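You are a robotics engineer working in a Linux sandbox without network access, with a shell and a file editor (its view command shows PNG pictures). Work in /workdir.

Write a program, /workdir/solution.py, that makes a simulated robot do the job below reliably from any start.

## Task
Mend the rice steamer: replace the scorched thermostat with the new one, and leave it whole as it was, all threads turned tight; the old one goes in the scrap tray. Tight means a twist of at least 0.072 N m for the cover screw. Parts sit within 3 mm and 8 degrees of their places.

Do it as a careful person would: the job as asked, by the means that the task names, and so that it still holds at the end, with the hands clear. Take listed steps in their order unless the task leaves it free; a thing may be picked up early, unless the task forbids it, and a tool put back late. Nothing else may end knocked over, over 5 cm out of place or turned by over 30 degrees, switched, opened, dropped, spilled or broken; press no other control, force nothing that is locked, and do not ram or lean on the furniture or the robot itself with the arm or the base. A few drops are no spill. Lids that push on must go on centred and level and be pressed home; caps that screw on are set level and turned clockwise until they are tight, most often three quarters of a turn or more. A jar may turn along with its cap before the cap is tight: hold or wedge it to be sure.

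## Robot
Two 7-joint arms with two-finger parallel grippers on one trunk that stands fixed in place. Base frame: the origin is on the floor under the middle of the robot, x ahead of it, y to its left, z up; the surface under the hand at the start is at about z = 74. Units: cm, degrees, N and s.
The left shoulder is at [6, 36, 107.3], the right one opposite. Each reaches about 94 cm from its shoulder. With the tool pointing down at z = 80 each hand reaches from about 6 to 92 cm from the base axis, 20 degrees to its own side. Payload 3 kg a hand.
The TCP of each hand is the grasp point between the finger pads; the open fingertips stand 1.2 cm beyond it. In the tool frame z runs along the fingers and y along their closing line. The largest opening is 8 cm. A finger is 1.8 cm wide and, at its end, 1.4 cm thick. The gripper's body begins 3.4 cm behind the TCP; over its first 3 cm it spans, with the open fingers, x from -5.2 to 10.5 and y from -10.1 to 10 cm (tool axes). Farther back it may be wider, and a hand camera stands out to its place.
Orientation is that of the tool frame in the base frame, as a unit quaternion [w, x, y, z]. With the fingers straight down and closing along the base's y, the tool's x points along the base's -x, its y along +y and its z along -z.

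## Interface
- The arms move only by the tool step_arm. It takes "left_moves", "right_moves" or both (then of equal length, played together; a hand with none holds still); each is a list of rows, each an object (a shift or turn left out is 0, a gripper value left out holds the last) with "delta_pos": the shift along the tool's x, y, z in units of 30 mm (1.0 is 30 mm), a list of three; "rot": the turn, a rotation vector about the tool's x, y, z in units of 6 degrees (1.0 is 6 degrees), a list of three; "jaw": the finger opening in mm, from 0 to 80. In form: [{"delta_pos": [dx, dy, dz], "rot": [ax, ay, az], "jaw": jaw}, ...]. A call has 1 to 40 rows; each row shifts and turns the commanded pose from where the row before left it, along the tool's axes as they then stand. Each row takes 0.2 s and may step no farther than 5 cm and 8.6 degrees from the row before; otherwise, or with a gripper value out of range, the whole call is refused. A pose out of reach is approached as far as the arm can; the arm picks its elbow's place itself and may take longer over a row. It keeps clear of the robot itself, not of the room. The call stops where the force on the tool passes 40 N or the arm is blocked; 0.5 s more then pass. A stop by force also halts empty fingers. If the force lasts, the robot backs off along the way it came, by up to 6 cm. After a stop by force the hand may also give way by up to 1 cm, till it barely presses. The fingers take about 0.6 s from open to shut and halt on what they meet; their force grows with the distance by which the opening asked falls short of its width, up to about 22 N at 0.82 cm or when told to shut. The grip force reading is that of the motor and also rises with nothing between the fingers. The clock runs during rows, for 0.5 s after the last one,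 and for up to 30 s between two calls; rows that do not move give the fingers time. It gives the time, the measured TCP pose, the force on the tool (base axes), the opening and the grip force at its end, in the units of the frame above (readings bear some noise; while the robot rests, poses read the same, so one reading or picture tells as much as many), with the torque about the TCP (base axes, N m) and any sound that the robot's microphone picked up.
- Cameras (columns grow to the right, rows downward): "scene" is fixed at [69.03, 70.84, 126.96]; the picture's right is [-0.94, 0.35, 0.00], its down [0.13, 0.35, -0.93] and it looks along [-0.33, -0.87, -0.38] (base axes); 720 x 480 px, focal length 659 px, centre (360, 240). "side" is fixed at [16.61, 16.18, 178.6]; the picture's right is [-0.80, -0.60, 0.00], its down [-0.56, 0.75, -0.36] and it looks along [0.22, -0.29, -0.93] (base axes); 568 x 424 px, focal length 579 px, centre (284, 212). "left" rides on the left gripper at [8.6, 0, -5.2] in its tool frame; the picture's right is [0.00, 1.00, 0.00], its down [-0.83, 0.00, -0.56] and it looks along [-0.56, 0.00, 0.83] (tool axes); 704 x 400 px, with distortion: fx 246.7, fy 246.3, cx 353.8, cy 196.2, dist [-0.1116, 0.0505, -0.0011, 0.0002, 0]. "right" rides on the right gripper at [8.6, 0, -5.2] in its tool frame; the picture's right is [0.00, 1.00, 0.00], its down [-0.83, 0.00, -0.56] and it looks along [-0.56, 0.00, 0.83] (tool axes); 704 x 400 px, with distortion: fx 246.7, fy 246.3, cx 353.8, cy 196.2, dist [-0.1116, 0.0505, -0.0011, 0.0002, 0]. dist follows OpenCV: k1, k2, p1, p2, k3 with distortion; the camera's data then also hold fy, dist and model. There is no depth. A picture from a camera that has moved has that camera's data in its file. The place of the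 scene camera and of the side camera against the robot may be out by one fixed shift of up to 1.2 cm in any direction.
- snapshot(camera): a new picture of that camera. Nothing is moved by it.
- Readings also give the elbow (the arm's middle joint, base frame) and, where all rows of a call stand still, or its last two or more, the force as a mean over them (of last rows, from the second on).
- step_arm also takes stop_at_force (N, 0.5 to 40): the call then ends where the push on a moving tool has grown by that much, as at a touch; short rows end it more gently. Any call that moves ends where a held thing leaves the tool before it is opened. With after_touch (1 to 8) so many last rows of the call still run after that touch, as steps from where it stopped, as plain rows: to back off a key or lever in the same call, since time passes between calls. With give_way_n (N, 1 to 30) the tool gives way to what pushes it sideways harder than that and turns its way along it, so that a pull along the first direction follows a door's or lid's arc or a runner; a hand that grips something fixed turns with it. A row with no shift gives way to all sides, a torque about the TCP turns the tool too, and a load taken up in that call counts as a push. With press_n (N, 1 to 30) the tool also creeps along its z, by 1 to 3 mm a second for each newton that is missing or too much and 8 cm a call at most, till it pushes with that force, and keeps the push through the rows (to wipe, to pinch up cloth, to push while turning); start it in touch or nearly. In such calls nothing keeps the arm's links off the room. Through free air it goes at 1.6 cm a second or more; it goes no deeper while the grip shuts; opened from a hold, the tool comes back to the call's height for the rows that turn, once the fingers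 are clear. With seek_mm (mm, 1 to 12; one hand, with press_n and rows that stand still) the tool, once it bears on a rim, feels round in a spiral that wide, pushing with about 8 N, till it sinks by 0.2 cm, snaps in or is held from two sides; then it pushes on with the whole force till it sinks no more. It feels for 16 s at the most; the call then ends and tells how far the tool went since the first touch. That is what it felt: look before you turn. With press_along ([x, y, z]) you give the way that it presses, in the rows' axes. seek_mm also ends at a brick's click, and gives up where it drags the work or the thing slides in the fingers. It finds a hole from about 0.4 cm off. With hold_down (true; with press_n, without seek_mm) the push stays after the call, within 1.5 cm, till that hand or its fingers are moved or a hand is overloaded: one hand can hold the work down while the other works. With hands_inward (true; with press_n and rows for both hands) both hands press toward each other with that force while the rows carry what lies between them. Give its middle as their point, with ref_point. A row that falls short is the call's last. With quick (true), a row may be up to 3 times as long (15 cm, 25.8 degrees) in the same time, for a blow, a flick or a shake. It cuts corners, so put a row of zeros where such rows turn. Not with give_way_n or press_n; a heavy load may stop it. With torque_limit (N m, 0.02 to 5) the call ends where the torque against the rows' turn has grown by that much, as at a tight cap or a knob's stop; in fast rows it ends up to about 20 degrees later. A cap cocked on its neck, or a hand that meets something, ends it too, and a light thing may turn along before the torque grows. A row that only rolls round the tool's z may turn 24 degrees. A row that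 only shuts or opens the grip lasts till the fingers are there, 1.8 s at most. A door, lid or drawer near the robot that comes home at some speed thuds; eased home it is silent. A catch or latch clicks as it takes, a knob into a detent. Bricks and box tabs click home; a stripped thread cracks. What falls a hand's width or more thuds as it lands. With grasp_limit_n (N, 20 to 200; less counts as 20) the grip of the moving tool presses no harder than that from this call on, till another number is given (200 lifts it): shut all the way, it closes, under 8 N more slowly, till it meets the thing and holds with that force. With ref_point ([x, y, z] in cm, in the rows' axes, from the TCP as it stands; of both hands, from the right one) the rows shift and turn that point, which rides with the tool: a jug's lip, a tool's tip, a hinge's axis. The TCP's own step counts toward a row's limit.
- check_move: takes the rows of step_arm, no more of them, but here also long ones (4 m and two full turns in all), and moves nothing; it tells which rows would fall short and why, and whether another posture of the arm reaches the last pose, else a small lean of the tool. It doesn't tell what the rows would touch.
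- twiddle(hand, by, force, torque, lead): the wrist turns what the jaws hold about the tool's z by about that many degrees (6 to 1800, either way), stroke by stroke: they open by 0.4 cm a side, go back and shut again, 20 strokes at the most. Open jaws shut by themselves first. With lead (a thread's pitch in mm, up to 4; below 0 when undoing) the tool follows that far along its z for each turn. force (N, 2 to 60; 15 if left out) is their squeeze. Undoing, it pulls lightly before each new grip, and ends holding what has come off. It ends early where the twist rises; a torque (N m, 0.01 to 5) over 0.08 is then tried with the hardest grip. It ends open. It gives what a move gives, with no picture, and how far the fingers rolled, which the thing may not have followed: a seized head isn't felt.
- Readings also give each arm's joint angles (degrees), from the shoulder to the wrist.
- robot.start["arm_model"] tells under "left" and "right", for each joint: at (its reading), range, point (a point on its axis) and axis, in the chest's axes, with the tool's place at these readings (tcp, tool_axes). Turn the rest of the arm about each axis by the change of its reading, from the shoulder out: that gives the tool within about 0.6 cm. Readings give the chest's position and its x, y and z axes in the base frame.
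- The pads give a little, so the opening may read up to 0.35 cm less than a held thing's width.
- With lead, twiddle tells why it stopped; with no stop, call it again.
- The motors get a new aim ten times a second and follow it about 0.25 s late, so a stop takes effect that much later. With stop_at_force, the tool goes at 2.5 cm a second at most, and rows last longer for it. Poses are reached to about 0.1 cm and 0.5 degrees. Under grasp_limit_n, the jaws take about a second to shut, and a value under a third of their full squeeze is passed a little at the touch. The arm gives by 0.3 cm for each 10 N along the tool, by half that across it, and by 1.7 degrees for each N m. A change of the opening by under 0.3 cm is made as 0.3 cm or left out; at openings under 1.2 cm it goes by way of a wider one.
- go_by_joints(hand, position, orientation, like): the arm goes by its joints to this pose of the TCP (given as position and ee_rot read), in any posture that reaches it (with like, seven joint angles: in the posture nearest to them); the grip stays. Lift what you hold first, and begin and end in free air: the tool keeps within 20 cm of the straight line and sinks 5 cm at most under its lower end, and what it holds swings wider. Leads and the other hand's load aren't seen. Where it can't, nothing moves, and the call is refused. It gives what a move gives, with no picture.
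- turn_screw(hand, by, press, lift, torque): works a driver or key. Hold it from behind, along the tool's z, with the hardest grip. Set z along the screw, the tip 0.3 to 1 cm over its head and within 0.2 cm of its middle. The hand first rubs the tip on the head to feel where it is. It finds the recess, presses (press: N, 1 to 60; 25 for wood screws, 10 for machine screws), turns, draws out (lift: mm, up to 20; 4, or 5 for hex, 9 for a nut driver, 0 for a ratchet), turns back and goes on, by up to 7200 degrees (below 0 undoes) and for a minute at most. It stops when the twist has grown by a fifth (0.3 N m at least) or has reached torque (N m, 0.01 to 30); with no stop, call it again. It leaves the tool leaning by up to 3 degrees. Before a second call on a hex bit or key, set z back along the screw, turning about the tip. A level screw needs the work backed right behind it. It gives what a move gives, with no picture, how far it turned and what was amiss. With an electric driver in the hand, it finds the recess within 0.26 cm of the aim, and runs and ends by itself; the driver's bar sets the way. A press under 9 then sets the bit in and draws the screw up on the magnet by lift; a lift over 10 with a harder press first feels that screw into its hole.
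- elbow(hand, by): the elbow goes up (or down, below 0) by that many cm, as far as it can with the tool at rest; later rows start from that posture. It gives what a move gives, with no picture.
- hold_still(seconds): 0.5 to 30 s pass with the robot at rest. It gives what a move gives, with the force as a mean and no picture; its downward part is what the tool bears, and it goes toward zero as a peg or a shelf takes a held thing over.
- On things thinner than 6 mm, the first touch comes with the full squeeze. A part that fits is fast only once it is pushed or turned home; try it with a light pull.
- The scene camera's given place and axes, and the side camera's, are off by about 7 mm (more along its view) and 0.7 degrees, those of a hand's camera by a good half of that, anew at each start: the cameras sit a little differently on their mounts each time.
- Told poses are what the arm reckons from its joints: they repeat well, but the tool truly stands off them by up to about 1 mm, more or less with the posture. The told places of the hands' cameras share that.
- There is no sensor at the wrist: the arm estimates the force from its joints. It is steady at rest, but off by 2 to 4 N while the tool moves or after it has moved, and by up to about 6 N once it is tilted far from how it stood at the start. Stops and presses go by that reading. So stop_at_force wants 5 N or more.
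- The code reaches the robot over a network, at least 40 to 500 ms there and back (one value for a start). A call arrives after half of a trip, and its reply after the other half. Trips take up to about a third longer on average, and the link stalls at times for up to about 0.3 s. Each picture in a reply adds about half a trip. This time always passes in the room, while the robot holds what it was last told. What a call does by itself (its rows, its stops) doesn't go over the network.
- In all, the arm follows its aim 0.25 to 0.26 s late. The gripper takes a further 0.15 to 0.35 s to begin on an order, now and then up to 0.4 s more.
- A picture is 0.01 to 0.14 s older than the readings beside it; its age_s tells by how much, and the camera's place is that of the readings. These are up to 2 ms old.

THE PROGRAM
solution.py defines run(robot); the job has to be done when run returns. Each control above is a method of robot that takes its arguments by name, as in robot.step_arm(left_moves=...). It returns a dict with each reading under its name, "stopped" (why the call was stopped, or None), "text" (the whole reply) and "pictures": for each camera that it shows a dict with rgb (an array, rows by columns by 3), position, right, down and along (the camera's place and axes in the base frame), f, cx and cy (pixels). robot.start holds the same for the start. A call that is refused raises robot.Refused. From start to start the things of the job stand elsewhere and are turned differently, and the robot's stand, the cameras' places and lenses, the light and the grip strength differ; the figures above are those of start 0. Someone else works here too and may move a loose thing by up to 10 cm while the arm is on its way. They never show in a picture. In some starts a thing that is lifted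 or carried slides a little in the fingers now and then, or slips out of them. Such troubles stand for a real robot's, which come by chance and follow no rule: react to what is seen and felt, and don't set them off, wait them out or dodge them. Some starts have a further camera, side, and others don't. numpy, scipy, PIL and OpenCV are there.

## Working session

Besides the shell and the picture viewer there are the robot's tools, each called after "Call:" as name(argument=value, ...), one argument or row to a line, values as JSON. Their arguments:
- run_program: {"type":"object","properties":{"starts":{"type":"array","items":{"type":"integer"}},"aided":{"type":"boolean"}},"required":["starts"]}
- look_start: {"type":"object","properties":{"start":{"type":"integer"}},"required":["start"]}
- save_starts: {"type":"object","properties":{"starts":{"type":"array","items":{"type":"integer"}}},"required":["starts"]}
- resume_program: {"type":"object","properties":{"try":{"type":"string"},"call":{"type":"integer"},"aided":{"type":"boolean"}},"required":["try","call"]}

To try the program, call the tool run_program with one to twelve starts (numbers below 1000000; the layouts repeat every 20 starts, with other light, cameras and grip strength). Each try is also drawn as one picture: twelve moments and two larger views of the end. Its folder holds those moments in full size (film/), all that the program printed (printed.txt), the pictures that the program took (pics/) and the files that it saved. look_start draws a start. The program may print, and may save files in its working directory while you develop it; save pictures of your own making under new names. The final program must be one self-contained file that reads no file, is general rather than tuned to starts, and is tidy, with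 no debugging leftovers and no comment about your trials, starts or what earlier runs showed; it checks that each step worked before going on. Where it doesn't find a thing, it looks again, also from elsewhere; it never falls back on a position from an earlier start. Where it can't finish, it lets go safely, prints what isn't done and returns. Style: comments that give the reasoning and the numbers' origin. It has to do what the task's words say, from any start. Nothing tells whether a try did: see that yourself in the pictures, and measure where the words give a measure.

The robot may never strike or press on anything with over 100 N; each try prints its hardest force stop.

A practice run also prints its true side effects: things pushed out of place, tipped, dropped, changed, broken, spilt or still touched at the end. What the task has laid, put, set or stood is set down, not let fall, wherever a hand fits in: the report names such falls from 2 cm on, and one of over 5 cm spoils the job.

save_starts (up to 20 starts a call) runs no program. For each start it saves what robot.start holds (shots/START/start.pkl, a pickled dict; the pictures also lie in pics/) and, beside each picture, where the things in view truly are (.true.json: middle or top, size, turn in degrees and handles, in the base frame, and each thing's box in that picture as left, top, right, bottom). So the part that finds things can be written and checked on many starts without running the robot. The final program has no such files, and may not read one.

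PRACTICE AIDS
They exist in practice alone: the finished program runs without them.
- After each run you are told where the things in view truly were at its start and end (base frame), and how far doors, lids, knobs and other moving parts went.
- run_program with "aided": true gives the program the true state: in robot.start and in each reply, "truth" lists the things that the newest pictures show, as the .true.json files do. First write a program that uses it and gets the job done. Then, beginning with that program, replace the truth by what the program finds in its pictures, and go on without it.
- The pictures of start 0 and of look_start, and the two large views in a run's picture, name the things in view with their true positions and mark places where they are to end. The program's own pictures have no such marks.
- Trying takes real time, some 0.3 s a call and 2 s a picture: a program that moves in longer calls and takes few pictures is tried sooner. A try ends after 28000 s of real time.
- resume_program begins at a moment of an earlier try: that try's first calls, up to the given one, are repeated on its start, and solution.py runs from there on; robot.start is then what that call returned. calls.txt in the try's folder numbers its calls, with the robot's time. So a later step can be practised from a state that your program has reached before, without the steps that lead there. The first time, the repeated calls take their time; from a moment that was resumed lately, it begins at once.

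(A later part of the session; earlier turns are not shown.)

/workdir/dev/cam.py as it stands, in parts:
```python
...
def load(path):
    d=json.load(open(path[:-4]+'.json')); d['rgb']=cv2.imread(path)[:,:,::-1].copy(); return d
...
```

```bash
cd /workdir && cat dev/skel.py
```

```text
import pickle
class Job:
    def __init__(s,robot):
        s.robot=robot; s.L=Arm(robot,'left'); s.R=Arm(robot,'right'); s.known={}; s.n=0; s.note(robot.start)
    def note(s,r):
        scr=[]
        for t in r.get('truth') or []:
            if 'centre' not in t: continue
            if t['name']=='cover screw': scr.append(t)
            else: s.known[t['name']]=t
        if len(scr)==2: s.screws=sorted(scr,key=lambda t:-t['centre'][1])
    def T(s,n): return [t for k,t in s.known.items() if n in k][0]
    def P(s,n): return np.array(s.T(n)['centre'])
    def look(s,a,tag):
        r=s.robot.snapshot(camera=a.side); s.note(r); s.n+=1
        pic=dict(r['pictures'][a.side]); pic['png']=cv2.imencode('.png',pic.pop('rgb'))[1]
        pickle.dump({'pic':pic,'side':a.side,'p':a.p,'R':a.R,'gap':a.gap,'truth':r.get('truth'),'snap':{k:v for k,v in r.items() if k not in('pictures','truth')}},open('v%03d_%s_%s.pkl'%(s.n,a.side[0],tag),'wb'))
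    def log(s,a,tag,*names):
        r=a.reply; s.note(r); o=[]
        for t in r.get('truth') or []:
            if any(n in t['name'] for n in names): o.append('%s %s y%s t%s rel%s'%(t['name'][:8],t['centre'],t['yaw'],t['tilt'],(a.R.T@(np.array(t['centre'])-a.p)).round(2)))
        print('%4.0f'%r['time_s'],a.side[0],tag,a.p,'F',a.read('wrist_force'),'Tz',a.read('torque')[2],'o',a.gap,a.read('grasp_force'),'|',' ; '.join(o),'|',(r['stopped'] or '')[:90])
    def park(s,a):
        a.travel([40,42 if a is s.L else -30,108],down(0),height=104)
    def calibrate(s,a):
        S=s.P('bottom cover'); sg=1 if a is s.R else -1
        for k,(yaw,z,off) in enumerate([(0,97,0),(-60,105,3),(30,105,-3),(90,97,0),(180,97,0),(150,105,3)]):
            a.travel(at(S+[off,0,0],z),down(sg*yaw),jaw=8); s.look(a,'cal%d'%k)
    def driver_frames(s,c,yaw):
        Z=turn('z',yaw+90); a=Z@turn('x',7)@np.array([0,-1.,0]); G=at(c+Z@[0,2.6,0],76.8)
        RR=Z@turn('x',7)@down(90); pR=at(G+a*5.6,76.62); return G,a,pR,RR
    Ra=turn('x',45)@down(90); pa=np.array([45,0,106.]); RB=turn('x',-45)@DOWN
    def take_driver(s):
        R,L=s.R,s.L
        G,a,pR,RR=s.driver_frames(s.P('driver'),s.T('driver')['yaw'])
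        for k in range(3):
            R.travel(at(pR,83),RR,jaw=2.6); s.look(R,'driver'); old=pR
            G,a,pR,RR=s.driver_frames(s.P('driver'),s.T('driver')['yaw'])
            if np.linalg.norm(pR-old)<1: break
        s.home=(pR,RR)
        R.move(pR,RR,pace=1.5); R.settle(pR,RR); R.grip(0); s.log(R,'drv grip','driver'); s.look(R,'drvheld0')
        Gt=R.R.T@(G-R.p); s.G2=G2=s.pa+s.Ra@Gt; a2=s.RB[:,2]
        R.move(at(pR,80),pace=1); s.log(R,'drv up','driver'); s.look(R,'drvheld1')
        R.travel(s.pa,s.Ra,height=102); R.settle(s.pa,s.Ra); s.log(R,'drv show','driver'); s.look(R,'drvheld2')
        L.travel(G2-a2*7,s.RB,jaw=4.8,height=108); s.look(L,'offer')
        L.move(G2,s.RB,pace=2); L.settle(G2,s.RB); s.look(L,'offer2'); L.grip(0); s.log(L,'drv shut','driver'); R.grip(3.0); R.move(s.pa-s.Ra[:,2]*8); s.look(R,'given'); s.look(L,'taken'); s.log(L,'drv taken','driver')
        R.travel([40,-30,112],down(60),height=110)
    def lay_driver(s):
        R,L=s.R,s.L; a2=s.RB[:,2]
        L.travel(s.G2,s.RB,height=106); L.settle(s.G2,s.RB); s.log(L,'drv back','driver')
        R.travel(s.pa-s.Ra[:,2]*8,s.Ra,jaw=3.0,height=110); s.look(R,'offered')
        R.move(s.pa,s.Ra,pace=2); R.settle(s.pa,s.Ra); R.grip(0); s.log(R,'drv shut','driver'); L.grip(4.8); L.move(s.G2-a2*8); s.park(L)
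        pR,RR=s.home
        R.travel(at(pR,79),RR,height=102); s.look(R,'drvlay'); s.log(R,'drv low','driver'); R.touch(76.0,RR); s.log(R,'drv down','driver'); R.grip(2.6); R.move(at(pR,83)); s.look(R,'drvlaid'); s.log(R,'drv laid','driver')
    def screw(s,i,sense):
        L=s.L; s.note(L.reply); P=np.array(s.screws[i]['centre']); S=s.P('bottom cover')
        if i==0:
            Q=at(P+unit(at(S-P,0))*1.5,99.5); L.travel(Q,down(0),height=102); s.look(L,'tip'); L.touch(96); s.log(L,'cover touch','driver'); s.z0=L.p[2]; s.look(L,'tiptouch'); L.move(at(L.p,s.z0+1.6))
        L.travel(at(P,s.z0+1.6),L.R,height=102 if i else 0)
        zs=[]
        for k in range(9 if sense<0 else 14):
            least,most=L.roll_room(); back=(most-8 if sense<0 else least+8)
            if k: back=-sense*286
            L.play(([{'delta_pos':[0,0,-0.25]}] if k else [])+L.roll_rows(back))
            if k%3==0: s.look(L,'stroke%d'%i)
            s.note(L.reply); P=np.array(s.screws[i]['centre']); R=down(L.yaw); q=at(P,s.z0+P[2]-89.9+0.7)
            L.move(q,R); L.settle(q,R,1)
            near=zs and zs[-1]<0.42
            st=L.play([{}]+L.roll_rows(sense*286),press_n=8,**({'torque_limit':0.25 if near else 0.5} if sense>0 else {})); zs.append(L.p[2]-s.z0)
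            s.note(L.reply); print('   ',k,round(zs[-1],2),s.screws[i]['centre'],s.screws[i]['yaw'],L.read('wrist_force'),L.read('joint angles')[6],(st or '')[:60])
            if st and sense>0:
                if L.roll_room()[1]<70: L.play([{'delta_pos':[0,0,-0.15]}]+L.roll_rows(-95)); L.play([{}]*3,press_n=8)
                tz=[]
                for j in range(14):
                    L.play(L.roll_rows(5)+[{},{}],press_n=8); s.note(L.reply); tz.append((float(L.read('torque')[2]),s.screws[i]['yaw']))
                    if len(tz)>=4 and np.mean([t[0] for t in tz[-4:]])>0.25: break
                print('    slow',tz,round(L.p[2]-s.z0,2))
                if j<13: break
                L.play([{'delta_pos':[0,0,-0.25]}]); least,most=L.roll_room(); L.play(L.roll_rows(90*int((most+0)/90)) if most>90 else [{}])
        L.play([{'delta_pos':[0,0,-0.5]}]); s.look(L,'done%d'%i); s.log(L,'screw done','screw','driver','upturned')
    def pick(s,a,name,p,R,jaw,shut,hover,tag,lift=3.0):
        off=p[:2]-s.P(name)[:2]
        for k in range(3):
            a.travel(at(p,hover),R,jaw=jaw); s.look(a,tag); old=p; p=at(s.P(name)[:2]+off,p[2])
            if np.linalg.norm(p-old)<1: break
        a.move(at(p,p[2]+2.5),R); a.settle(at(p,p[2]+2.5),R,1); a.move(p,R,pace=0.8); a.settle(p,R,1); a.grip(shut); s.log(a,tag+' grip',name); s.look(a,tag+'held0')
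        a.move(at(p,p[2]+0.8),R,pace=0.3); s.log(a,tag+' lift',name)
        a.move(at(p,p[2]+lift+2),R,pace=1); s.log(a,tag+' up',name); s.look(a,tag+'held1')
    def place(s,a,name,c,z,R,jaw,tag,hover=4.0,also=()):
        a.travel(at(c,z+hover),R); s.look(a,tag+'held2'); s.log(a,tag+' over',name)
        p=at(np.array(c[:2])+a.p[:2]-s.P(name)[:2],z+hover/2+0.3); a.move(p,R); a.settle(p,R)
        a.touch(z-0.6,R); s.log(a,tag+' down',name,*also); s.look(a,tag+'down'); a.grip(jaw); a.move(at(a.p,z+6),R,pace=2); s.look(a,tag+'placed'); s.log(a,tag+' placed',name,*also)
    def mend(s):
        L,R=s.L,s.R
        s.park(L); R.travel([36,-6,112],down(0),height=106); s.look(R,'overview'); R.travel([42,-8,112],turn('y',25)@DOWN,height=106); s.look(R,'overview2')
        s.calibrate(R); s.park(R); s.calibrate(L)
        S=s.P('bottom cover'); B=S+[2.5,23.5,0]; L.travel(at(B,97),down(0)); s.look(L,'battens'); s.park(L)
        s.take_driver(); s.screw(0,-1); s.screw(1,-1); s.lay_driver(); s.park(R)
        s.pick(L,'bottom cover',at(s.P('bottom cover'),91.5),down(0),5.6,0,97,'cover'); s.place(L,'bottom cover',B,78.15,down(0),5.6,'cover',also=('screw',)); s.park(L)
        S=s.P('upturned')+[1.05,0,0]
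        for yaw in (90,0): R.travel(at(S,95),down(yaw),jaw=6); s.look(R,'open')
        s.pick(R,'lever',at(s.P('lever'),89.75),down(0),1.6,0,94,'lever'); rel=s.P('lever')-S
        Q=S+[3,-30,0]; s.place(R,'lever',Q,76.72,down(0),1.6,'lever')
        s.pick(R,'spring',at(s.P('spring'),88.37),down(0),3.2,1.9,93,'spring')
        R.travel(at(s.P('new th'),84),down(0)); s.look(R,'newclean'); s.place(R,'spring',s.P('new th'),78.36,down(0),3.2,'spring',also=('new th',))
        S=s.P('scorched'); s.pick(R,'scorched',at(S,87.52),down(0),4.8,0,93,'old'); R.travel(at(s.P('scrap tray'),90),down(0)); s.look(R,'tray'); s.place(R,'scorched',s.P('scrap tray'),77.94,down(0),4.8,'old')
        R.travel(at(S,93),down(0)); s.look(R,'well')
        s.pick(R,'new th',at(s.P('new th'),77.55),down(0),4.8,0,83,'new'); s.place(R,'new th',S,87.55,down(0),4.8,'new',also=('spring',))
        s.pick(R,'lever',at(s.P('lever'),76.76),down(s.T('lever')['yaw']+90),1.6,0,82,'lever2'); s.place(R,'lever',S+[-3.3,0,0],89.75,down(0),1.6,'lever2',also=('spring','new th'))
        s.park(R); L.travel(at(S,97),down(0),jaw=5.6); s.look(L,'open')
        s.pick(L,'bottom cover',at(s.P('bottom cover'),78.0),down(s.T('bottom cover')['yaw']+90),5.6,0,84,'cover2'); s.place(L,'bottom cover',S,91.5,down(0),5.6,'cover2',also=('screw','upturned')); s.park(L)
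        s.take_driver(); s.screw(0,1); s.screw(1,1); s.lay_driver(); s.park(R)
def run(robot):
    Job(robot).mend(); print('END')
```

```bash
cd /workdir && ls runs | tail -30 && ls runs/022_start9 | head -120 && du -sh runs shots && df -h . | tail -1
```

```text
005_start0
006_start0
007_start0
008_start0
009_start0
010_start0
011_start0
012_start0
013_start0
014_start0
015_start0
016_start0
017_start0
018_start0
018_start20
019_start0
020_start0
021_start0
022_start1
022_start10
022_start14
022_start18
022_start2
022_start3
022_start4
022_start5
022_start6
022_start7
022_start8
022_start9
calls.txt
film
film.png
pics
printed.txt
solution.py
v001_r_overview.pkl
v002_r_overview2.pkl
v003_r_cal0.pkl
v004_r_cal1.pkl
v005_r_cal2.pkl
v006_r_cal3.pkl
v007_r_cal4.pkl
v008_r_cal5.pkl
v009_l_cal0.pkl
v010_l_cal1.pkl
v011_l_cal2.pkl
v012_l_cal3.pkl
v013_l_cal4.pkl
v014_l_cal5.pkl
v015_l_battens.pkl
v016_r_driver.pkl
v017_r_drvheld0.pkl
v018_r_drvheld1.pkl
v019_r_drvheld2.pkl
v020_l_offer.pkl
v021_l_offer2.pkl
v022_r_given.pkl
v023_l_taken.pkl
v024_l_tip.pkl
v025_l_tiptouch.pkl
v026_l_stroke0.pkl
v027_l_stroke0.pkl
v028_l_stroke0.pkl
v029_l_done0.pkl
v030_l_stroke1.pkl
v031_l_stroke1.pkl
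v032_l_stroke1.pkl
v033_l_done1.pkl
v034_r_offered.pkl
v035_r_drvlay.pkl
v036_r_drvlaid.pkl
v037_l_cover.pkl
v038_l_coverheld0.pkl
v039_l_coverheld1.pkl
v040_l_coverheld2.pkl
v041_l_coverdown.pkl
v042_l_coverplaced.pkl
v043_r_open.pkl
v044_r_open.pkl
v045_r_lever.pkl
v046_r_leverheld0.pkl
v047_r_leverheld1.pkl
v048_r_leverheld2.pkl
v049_r_leverdown.pkl
v050_r_leverplaced.pkl
v051_r_spring.pkl
v052_r_springheld0.pkl
v053_r_springheld1.pkl
v054_r_newclean.pkl
v055_r_springheld2.pkl
v056_r_springdown.pkl
v057_r_springplaced.pkl
v058_r_old.pkl
v059_r_oldheld0.pkl
v060_r_oldheld1.pkl
v061_r_tray.pkl
v062_r_oldheld2.pkl
v063_r_olddown.pkl
v064_r_oldplaced.pkl
v065_r_well.pkl
v066_r_new.pkl
v067_r_newheld0.pkl
v068_r_newheld1.pkl
v069_r_newheld2.pkl
v070_r_newdown.pkl
v071_r_newplaced.pkl
v072_r_lever2.pkl
v073_r_lever2.pkl
v074_r_lever2held0.pkl
v075_r_lever2held1.pkl
v076_r_lever2held2.pkl
v077_r_lever2down.pkl
v078_r_lever2placed.pkl
v079_l_open.pkl
v080_l_cover2.pkl
v081_l_cover2held0.pkl
v082_l_cover2held1.pkl
v083_l_cover2held2.pkl
v084_l_cover2down.pkl
v085_l_cover2placed.pkl
v086_r_driver.pkl
v087_r_drvheld0.pkl
v088_r_drvheld1.pkl
v089_r_drvheld2.pkl
v090_l_offer.pkl
v091_l_offer2.pkl
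v092_r_given.pkl
v093_l_taken.pkl
v094_l_tip.pkl
v095_l_tiptouch.pkl
v096_l_stroke0.pkl
v097_l_stroke0.pkl
v098_l_stroke0.pkl
v099_l_done0.pkl
v100_l_stroke1.pkl
v101_l_stroke1.pkl
v102_l_stroke1.pkl
v103_l_done1.pkl
v104_r_offered.pkl
v105_r_drvlay.pkl
v106_r_drvlaid.pkl
996M	runs
99M	shots
/dev/vda        252G  2.5G   79G   4% /
```

```bash
cd /workdir && cat > dev/pk.py <<'E'
import pickle, glob, cv2, numpy as np, os
def loadpk(f):
    d=pickle.load(open(f,'rb')); pic=d['pic']; pic['rgb']=cv2.imdecode(pic.pop('png'),cv2.IMREAD_COLOR); d['file']=f; d['tag']=os.path.basename(f)[:-4]
    return d
def views(start,pat,run='022'):
    return [loadpk(f) for f in sorted(glob.glob('/workdir/runs/%s_start%d/v*_%s.pkl'%(run,start,pat)))]
def tr(d,name):
    o=[t for t in d['truth'] or [] if name in t['name'] and 'centre' in t]
    return o[0] if o else None
def sheet(ims,cols,out,scale=1,labels=None):
    h=max(i.shape[0] for i in ims); w=max(i.shape[1] for i in ims); rows=-(-len(ims)//cols)
    M=np.zeros((rows*h,cols*w,3),np.uint8)
    for k,i in enumerate(ims):
        if i.ndim==2: i=np.dstack([i]*3)
        i=np.ascontiguousarray(np.clip(i,0,255).astype(np.uint8))
        if labels: cv2.putText(i,str(labels[k]),(4,14),0,0.45/scale if scale<1 else 0.45,(0,0,255),1)
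        M[k//cols*h:k//cols*h+i.shape[0],k%cols*w:k%cols*w+i.shape[1]]=i
    if scale!=1: M=cv2.resize(M,None,fx=scale,fy=scale,interpolation=cv2.INTER_AREA if scale<1 else cv2.INTER_CUBIC)
    cv2.imwrite(out,M[:,:,::-1])
E
python3 - <<'E'
import sys; sys.path.insert(0,'dev')
from pk import *
v=views(9,'*')
d=v[0]
print({k:(x if k!='rgb' else x.shape) for k,x in d['pic'].items()}); print(d['snap'].keys()); print(d['truth'])
sheet([x['pic']['rgb'] for x in v[:8]],2,'pics/a.png',1,[x['tag'] for x in v[:8]])
E
```

```text
{'position': array([ 27.44,  -6.08, 117.28]), 'right': array([0.0013, 1.    , 0.0015]), 'down': array([ 0.8273, -0.002 ,  0.5619]), 'along': array([ 5.619e-01,  5.000e-04, -8.273e-01]), 'f': 246.7, 'cx': 353.8, 'cy': 196.2, 'fy': 246.3, 'dist': array([-0.1116,  0.0505, -0.0011,  0.0002,  0.    ]), 'model': 'radial', 'age_s': 0.018, 'rgb': (400, 704, 3)}
dict_keys(['stopped', 'text', 'taken'])
[{'name': 'new thermostat', 'centre': [58.8, -5.0, 77.1], 'size': [3.8, 3.8, 3.9], 'yaw': 168.0, 'tilt': 0, 'foot_top_z': [75.2, 79.1]}, {'name': 'rice steamer bottom cover', 'centre': [47.8, 13.5, 90.7], 'size': [18.4, 18.4, 1.8], 'yaw': -90.0, 'tilt': 0, 'foot_top_z': [89.8, 91.6]}, {'name': 'cover screw', 'centre': [47.8, 21.1, 89.9], 'size': [0.9, 0.9, 1.2], 'yaw': -90.0, 'tilt': 0, 'foot_top_z': [89.3, 90.5]}, {'name': 'cover screw', 'centre': [47.8, 5.9, 89.9], 'size': [0.9, 0.9, 1.2], 'yaw': -90.0, 'tilt': 0, 'foot_top_z': [89.3, 90.5]}, {'name': 'scrap', 'top': [37.8, -12.0, 75.6], 'size': [12.4, 10.4], 'yaw': -90.0}, {'name': 'scrap tray', 'centre': [37.8, -12.0, 76.6], 'size': [13.0, 11.0, 2.8], 'yaw': -90.0, 'tilt': 0, 'foot_top_z': [75.2, 78.0]}, {'name': 'stubby screwdriver', 'centre': [31.8, 5.0, 76.8], 'size': [9.5, 3.6, 3.3], 'yaw': -90.0, 'tilt': 0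, 'foot_top_z': [75.2, 78.5], 'handles': [[31.8, 7.6, 76.8]]}, {'name': 'upturned rice steamer', 'centre': [46.7, 13.5, 82.9], 'size': [22.4, 20.7, 15.4], 'yaw': -90.0, 'tilt': 0, 'foot_top_z': [75.2, 90.6]}, {'name': 'rice steamer job board', 'centre': [44.8, 13.5, 75.1], 'size': [72.0, 34.0, 2.2], 'yaw': -90.0, 'tilt': 0, 'foot_top_z': [74.0, 76.2]}]
```

View /workdir/pics/a.png

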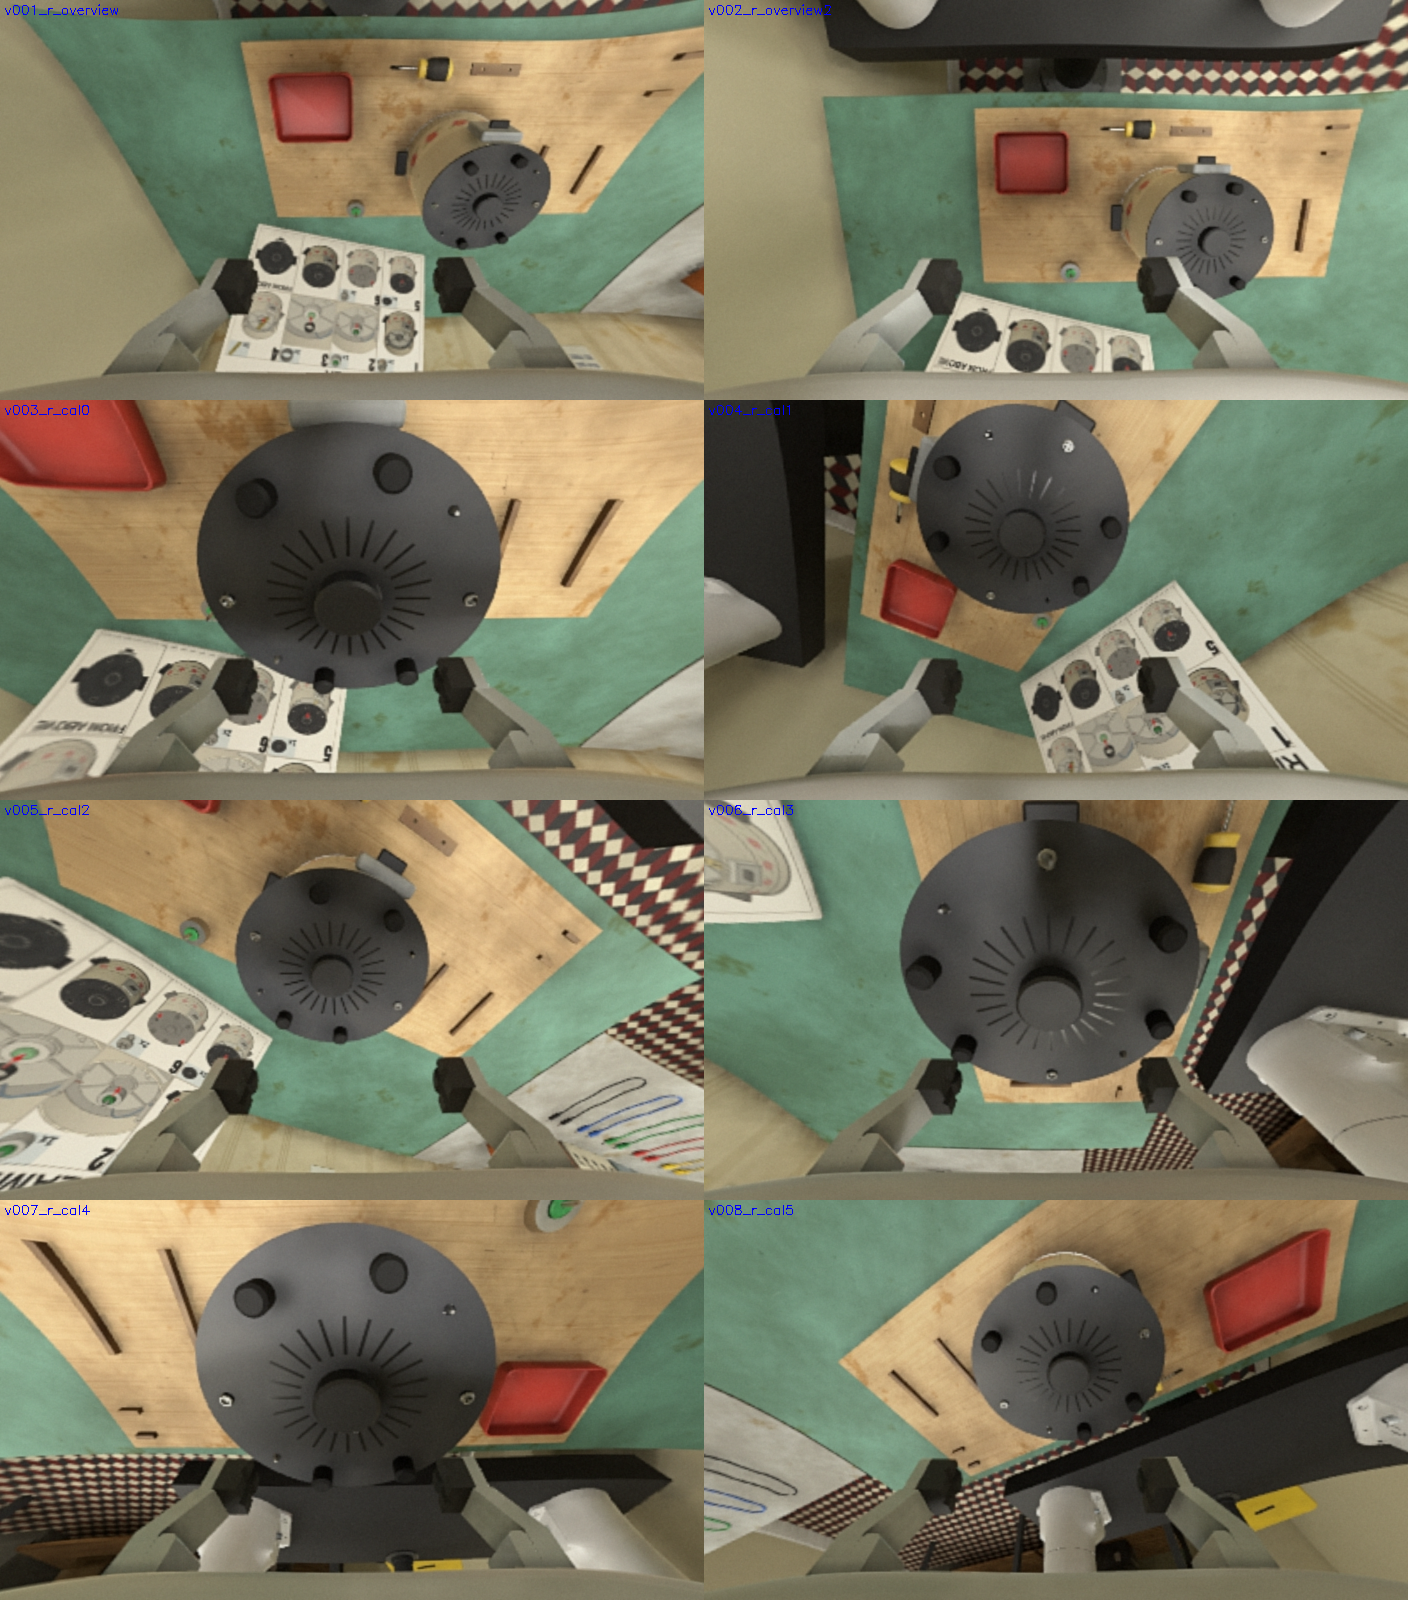

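```bash
cd /workdir && python3 - <<'E'
import sys; sys.path.insert(0,'dev')
from pk import *
v=views(9,'*')
s=[v[i-1] for i in (15,16,17,19,20,21,24,25,26,29,34,35)]
sheet([x['pic']['rgb'] for x in s],3,'pics/a.png',0.9,[x['tag'] for x in s])
s=[v[i-1] for i in (37,38,39,40,42,43,44,45,46,47,48,50)]
sheet([x['pic']['rgb'] for x in s],3,'pics/b.png',0.9,[x['tag'] for x in s])
E
```

```text
(no output)
```

View /workdir/pics/a.png

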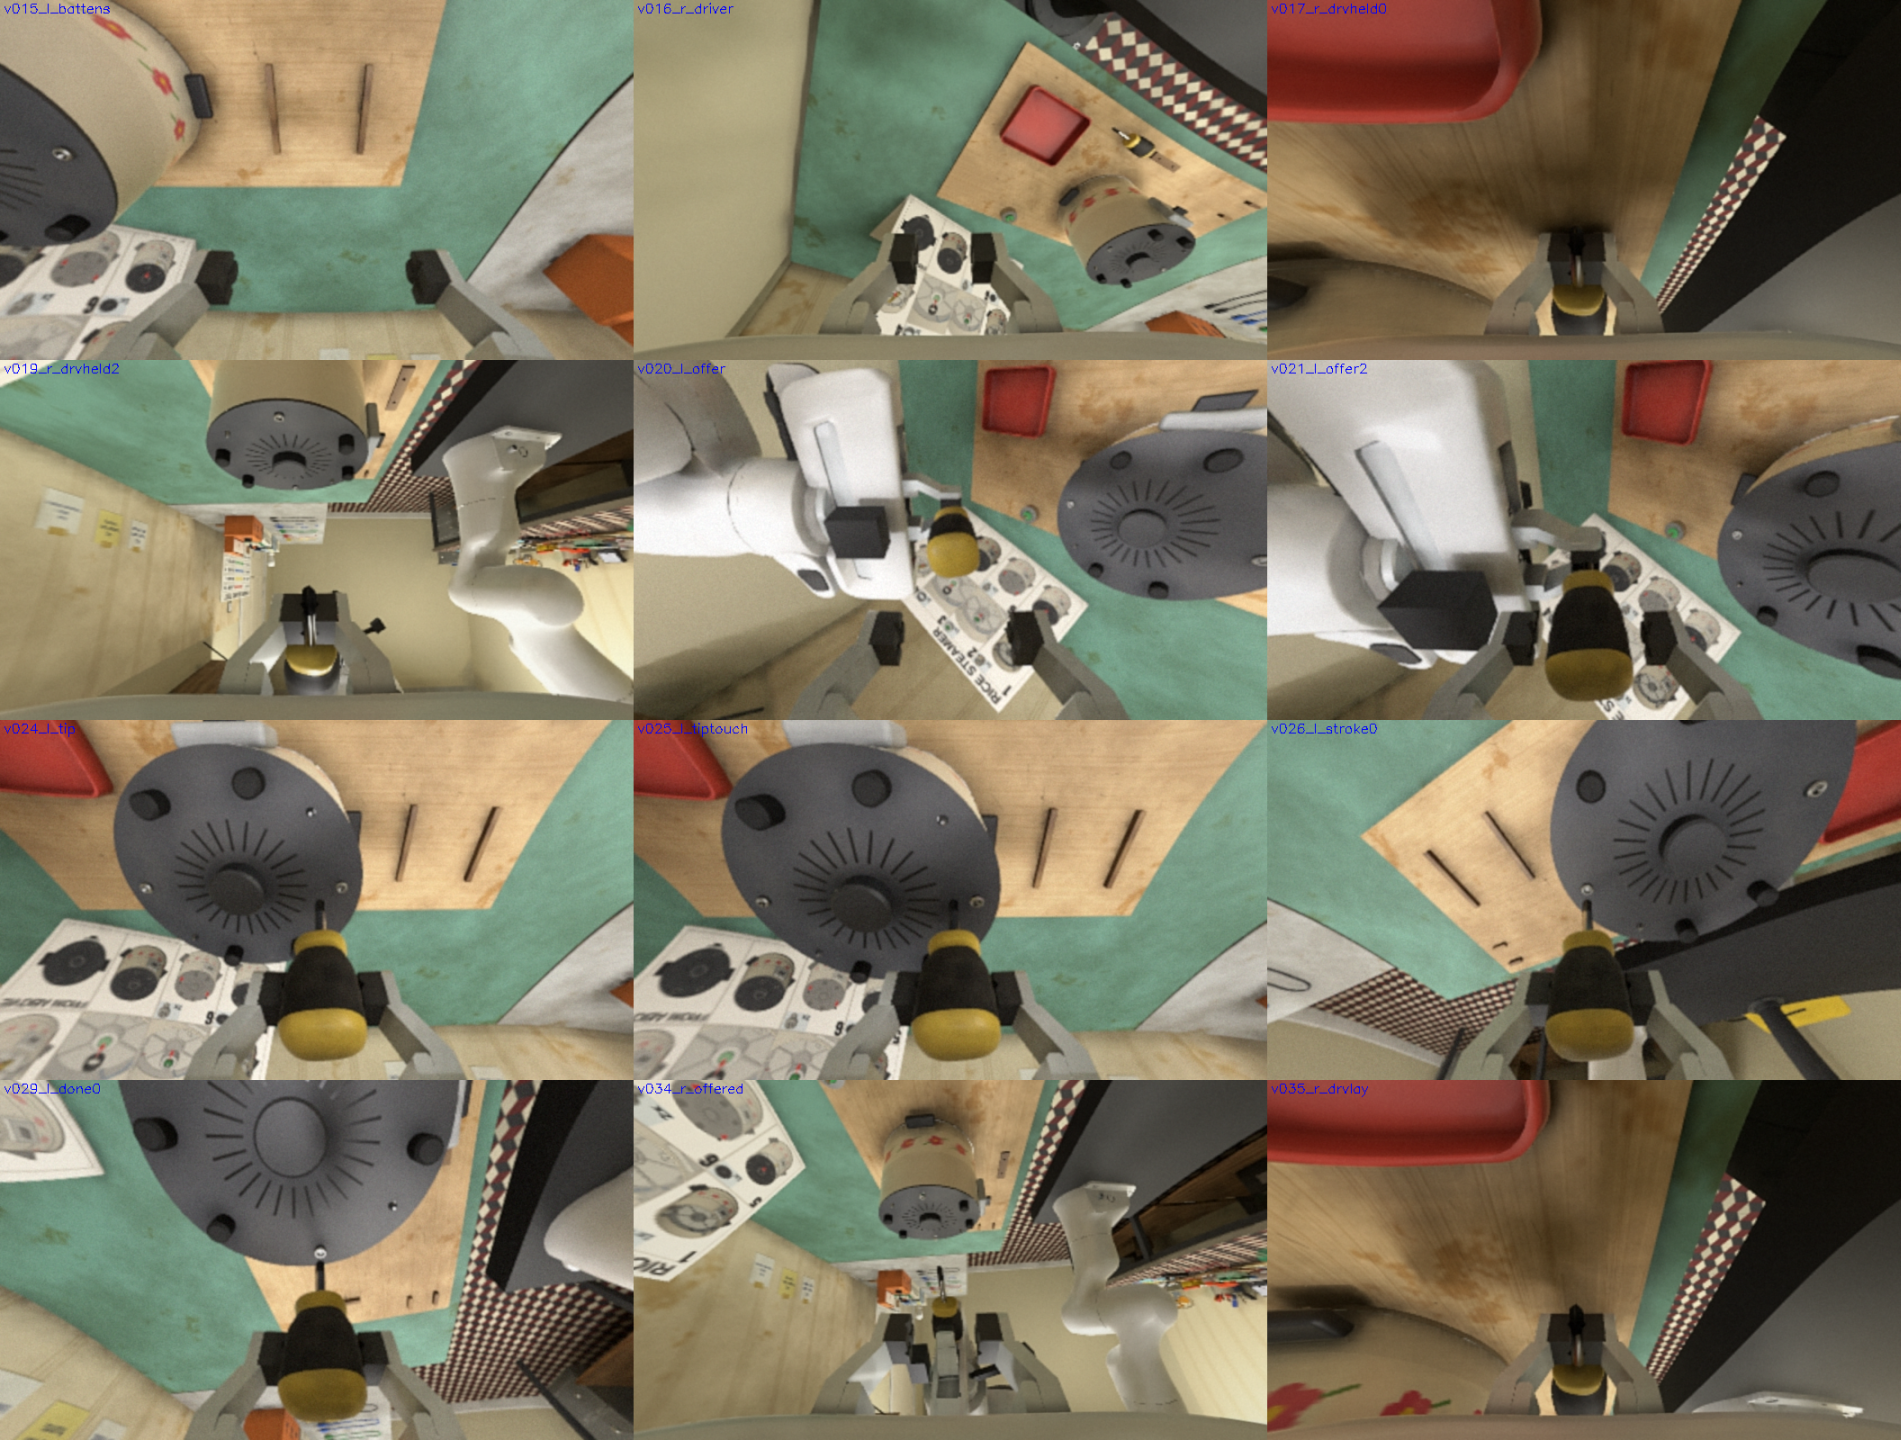

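View /workdir/pics/b.png

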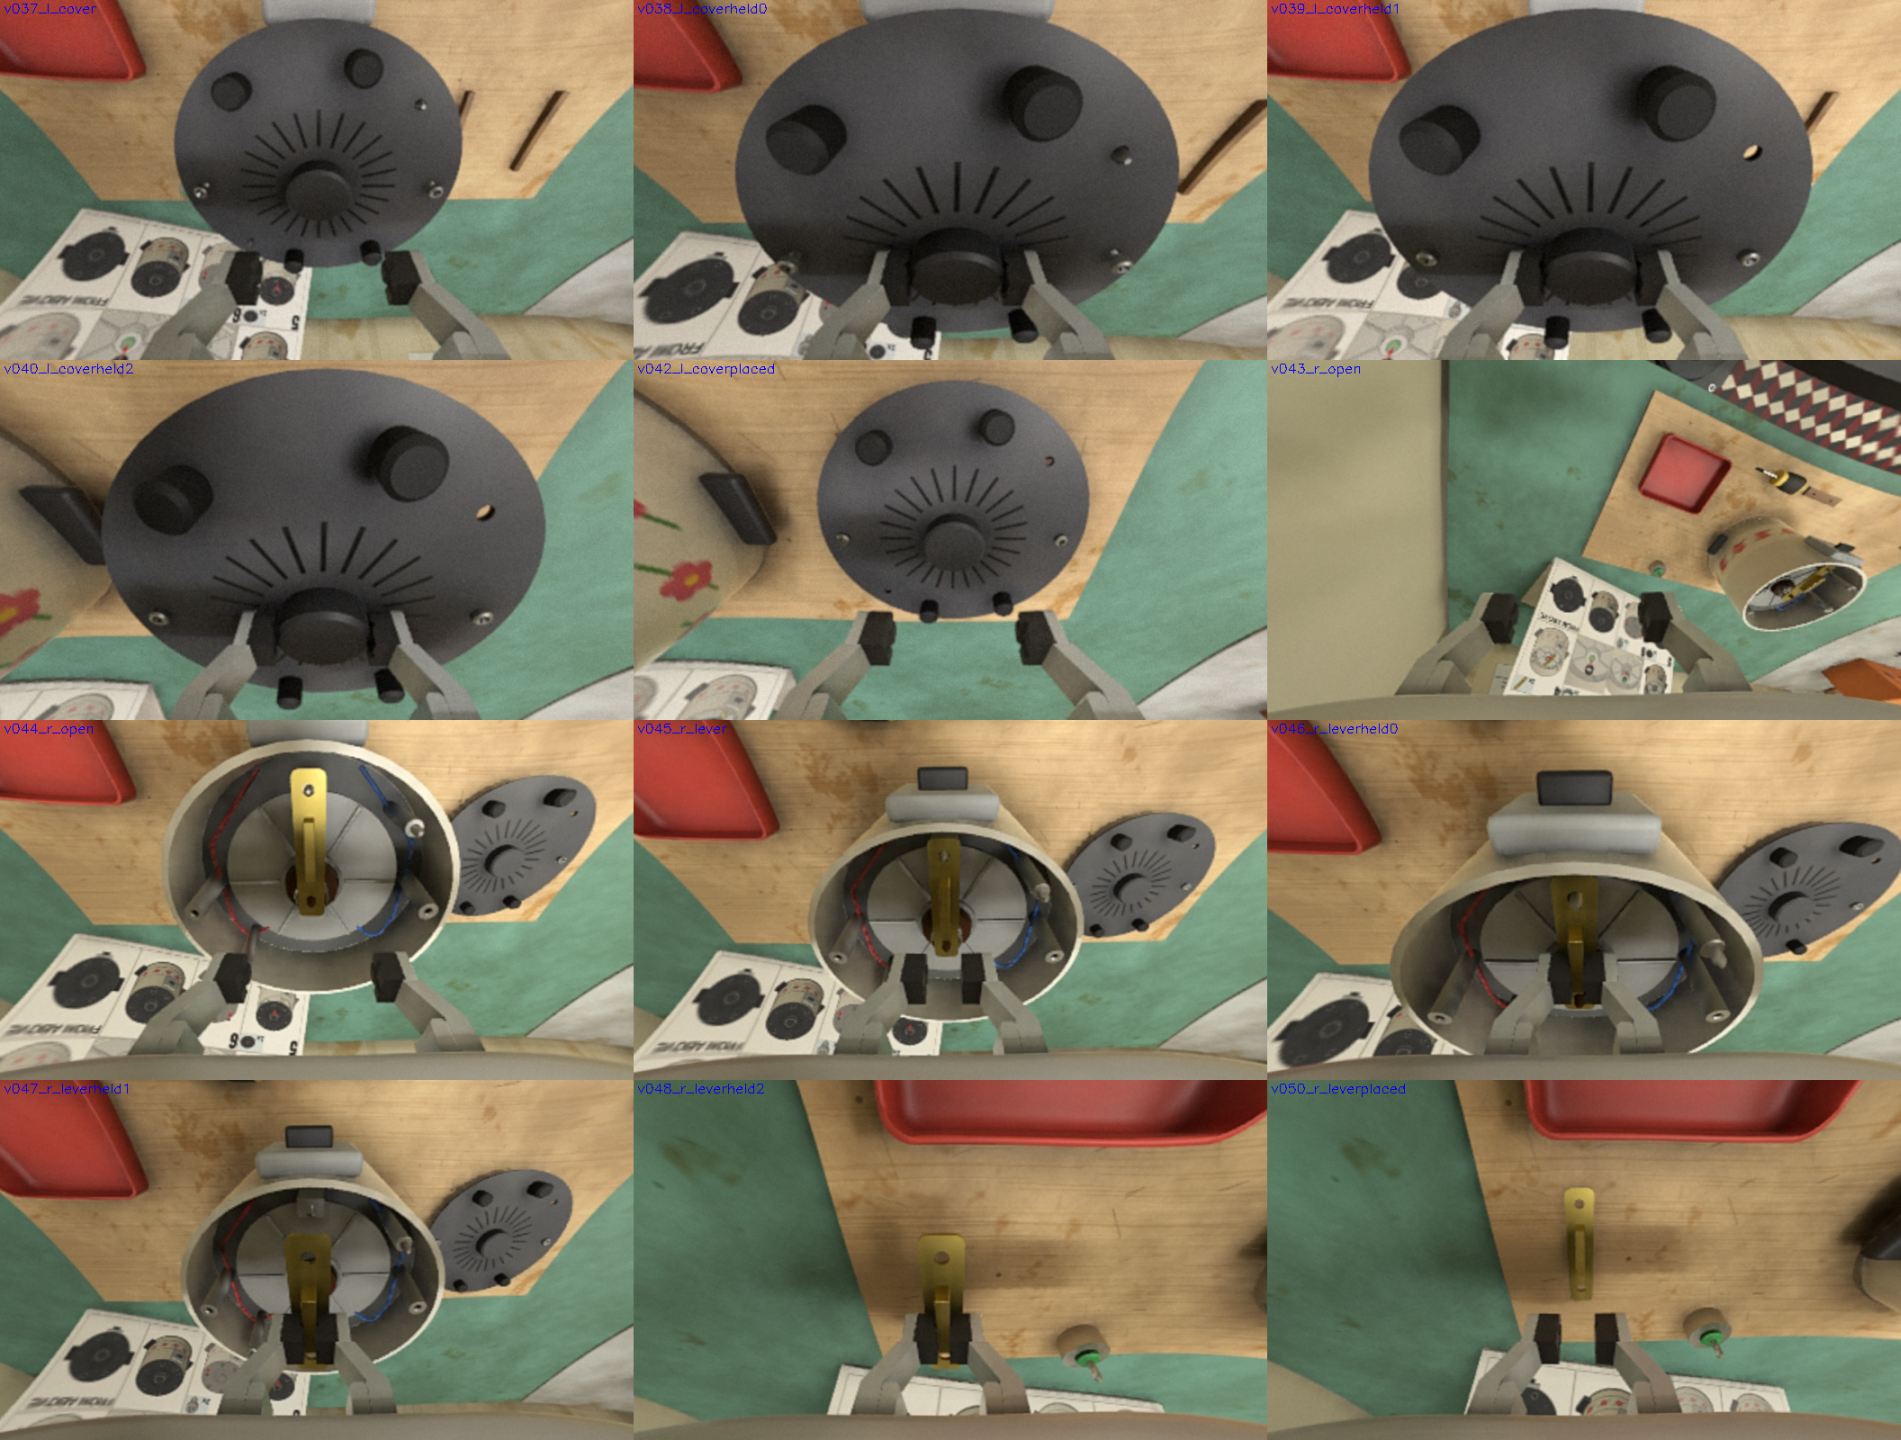

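```bash
cd /workdir && grep -n -i -E "stop|block|short|reach" runs/022_start9/calls.txt | cut -c1-260 | head -30; sed -n 1,12p runs/022_start9/calls.txt | cut -c1-250; python3 - <<'E'
import sys; sys.path.insert(0,'dev')
from pk import *
np.set_printoptions(precision=2,suppress=True)
for s in (1,2,3,4,5,6,7,8,9,10,14,18):
    for d in views(s,'r_driver')+views(s,'r_open'):
        print(s,d['tag'],d['p'],round(np.degrees(np.arctan2(-d['R'][1,0],-d['R'][0,0]))),end=' | ')
    print()
E
```

```text
1 1.9 s step_arm
2 4.0 s step_arm
3 4.3 s snapshot
4 6.1 s step_arm
5 6.4 s snapshot
6 9.6 s step_arm
7 9.9 s snapshot
8 13.1 s step_arm
9 13.4 s snapshot
10 15.8 s step_arm
11 16.1 s snapshot
12 18.3 s step_arm
1 v016_r_driver [41.89 -3.05 82.98] 90 | 1 v085_r_driver [ 39.87 -30.05 107.93] 29 | 1 v043_r_open [ 40.15 -29.81 108.13] 17 | 1 v044_r_open [57.88  8.46 95.06] 0 | 
2 v016_r_driver [ 39.84 -30.13 107.73] 31 | 2 v085_r_driver [ 40.3  -30.04 108.14] 61 | 2 v043_r_open [ 39.94 -29.98 108.14] 39 | 2 v044_r_open [47.78 13.46 94.97] 0 | 
3 v016_r_driver [41.91 -8.02 83.09] 90 | 3 v043_r_open [58.33  2.13 94.89] 90 | 3 v044_r_open [58.39  1.94 95.05] 0 | 
4 v016_r_driver [ 40.18 -30.15 107.77] 37 | 4 v085_r_driver [ 40.09 -29.66 108.  ] 86 | 4 v043_r_open [ 40.56 -24.2  106.9 ] 4 | 4 v044_r_open [51.98  9.   95.02] 0 | 
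5 v016_r_driver [36.88 -3.03 82.93] 90 | 5 v085_r_driver [ 39.91 -29.89 108.1 ] 48 | 5 v043_r_open [ 40.1  -30.01 107.86] 36 | 5 v044_r_open [52.82  8.47 94.96] 0 | 
6 v016_r_driver [ 39.96 -30.01 107.95] 26 | 6 v043_r_open [ 40.32 -23.66 106.95] 20 | 6 v044_r_open [56.53 25.68 98.8 ] 4 | 
7 v016_r_driver [ 39.99 -30.18 107.93] 50 | 7 v085_r_driver [ 40.2  -30.2  107.75] 25 | 7 v043_r_open [ 40.29 -24.07 106.9 ] 20 | 7 v044_r_open [57.98 13.35 95.07] 0 | 
8 v016_r_driver [ 40.12 -30.03 108.06] 39 | 8 v043_r_open [ 40.04 -30.01 108.07] 14 | 8 v044_r_open [52.98 13.5  95.03] 0 | 
9 v016_r_driver [ 40.03 -30.02 107.97] 27 | 9 v086_r_driver [ 39.9  -30.18 107.71] 41 | 9 v043_r_open [ 40.16 -30.03 107.89] 20 | 9 v044_r_open [47.87 13.5  94.94] 0 | 
10 v016_r_driver [ 40.03 -29.63 107.88] 88 | 10 v085_r_driver [ 39.88 -29.74 107.96] 89 | 10 v043_r_open [ 40.03 -30.   107.89] 36 | 10 v044_r_open [47.84  8.41 94.96] 0 | 
14 v016_r_driver [41.75 -3.01 83.08] 90 | 14 v085_r_driver [ 39.8  -30.15 107.54] 33 | 14 v043_r_open [ 40.08 -30.09 108.  ] 17 | 14 v044_r_open [57.61  8.49 94.94] 0 | 
18 v016_r_driver [41.78 -2.96 82.99] 90 | 18 v085_r_driver [ 40.06 -30.09 108.08] 44 | 18 v043_r_open [ 40.16 -30.06 107.93] 29 | 18 v044_r_open [57.94  8.51 94.94] 0 | 
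```

```bash
cd /workdir && python3 - <<'E'
import sys; sys.path.insert(0,'dev')
from pk import *
v=views(9,'*')
s=[v[i-1] for i in (51,52,53,54,55,57,58,59,60,61,65,66)]
sheet([x['pic']['rgb'] for x in s],3,'pics/a.png',0.9,[x['tag'] for x in s])
s=[v[i-1] for i in (67,68,69,71,73,75,76,78,79,80,83,85)]
sheet([x['pic']['rgb'] for x in s],3,'pics/b.png',0.9,[x['tag'] for x in s])
E
```

```text
(no output)
```

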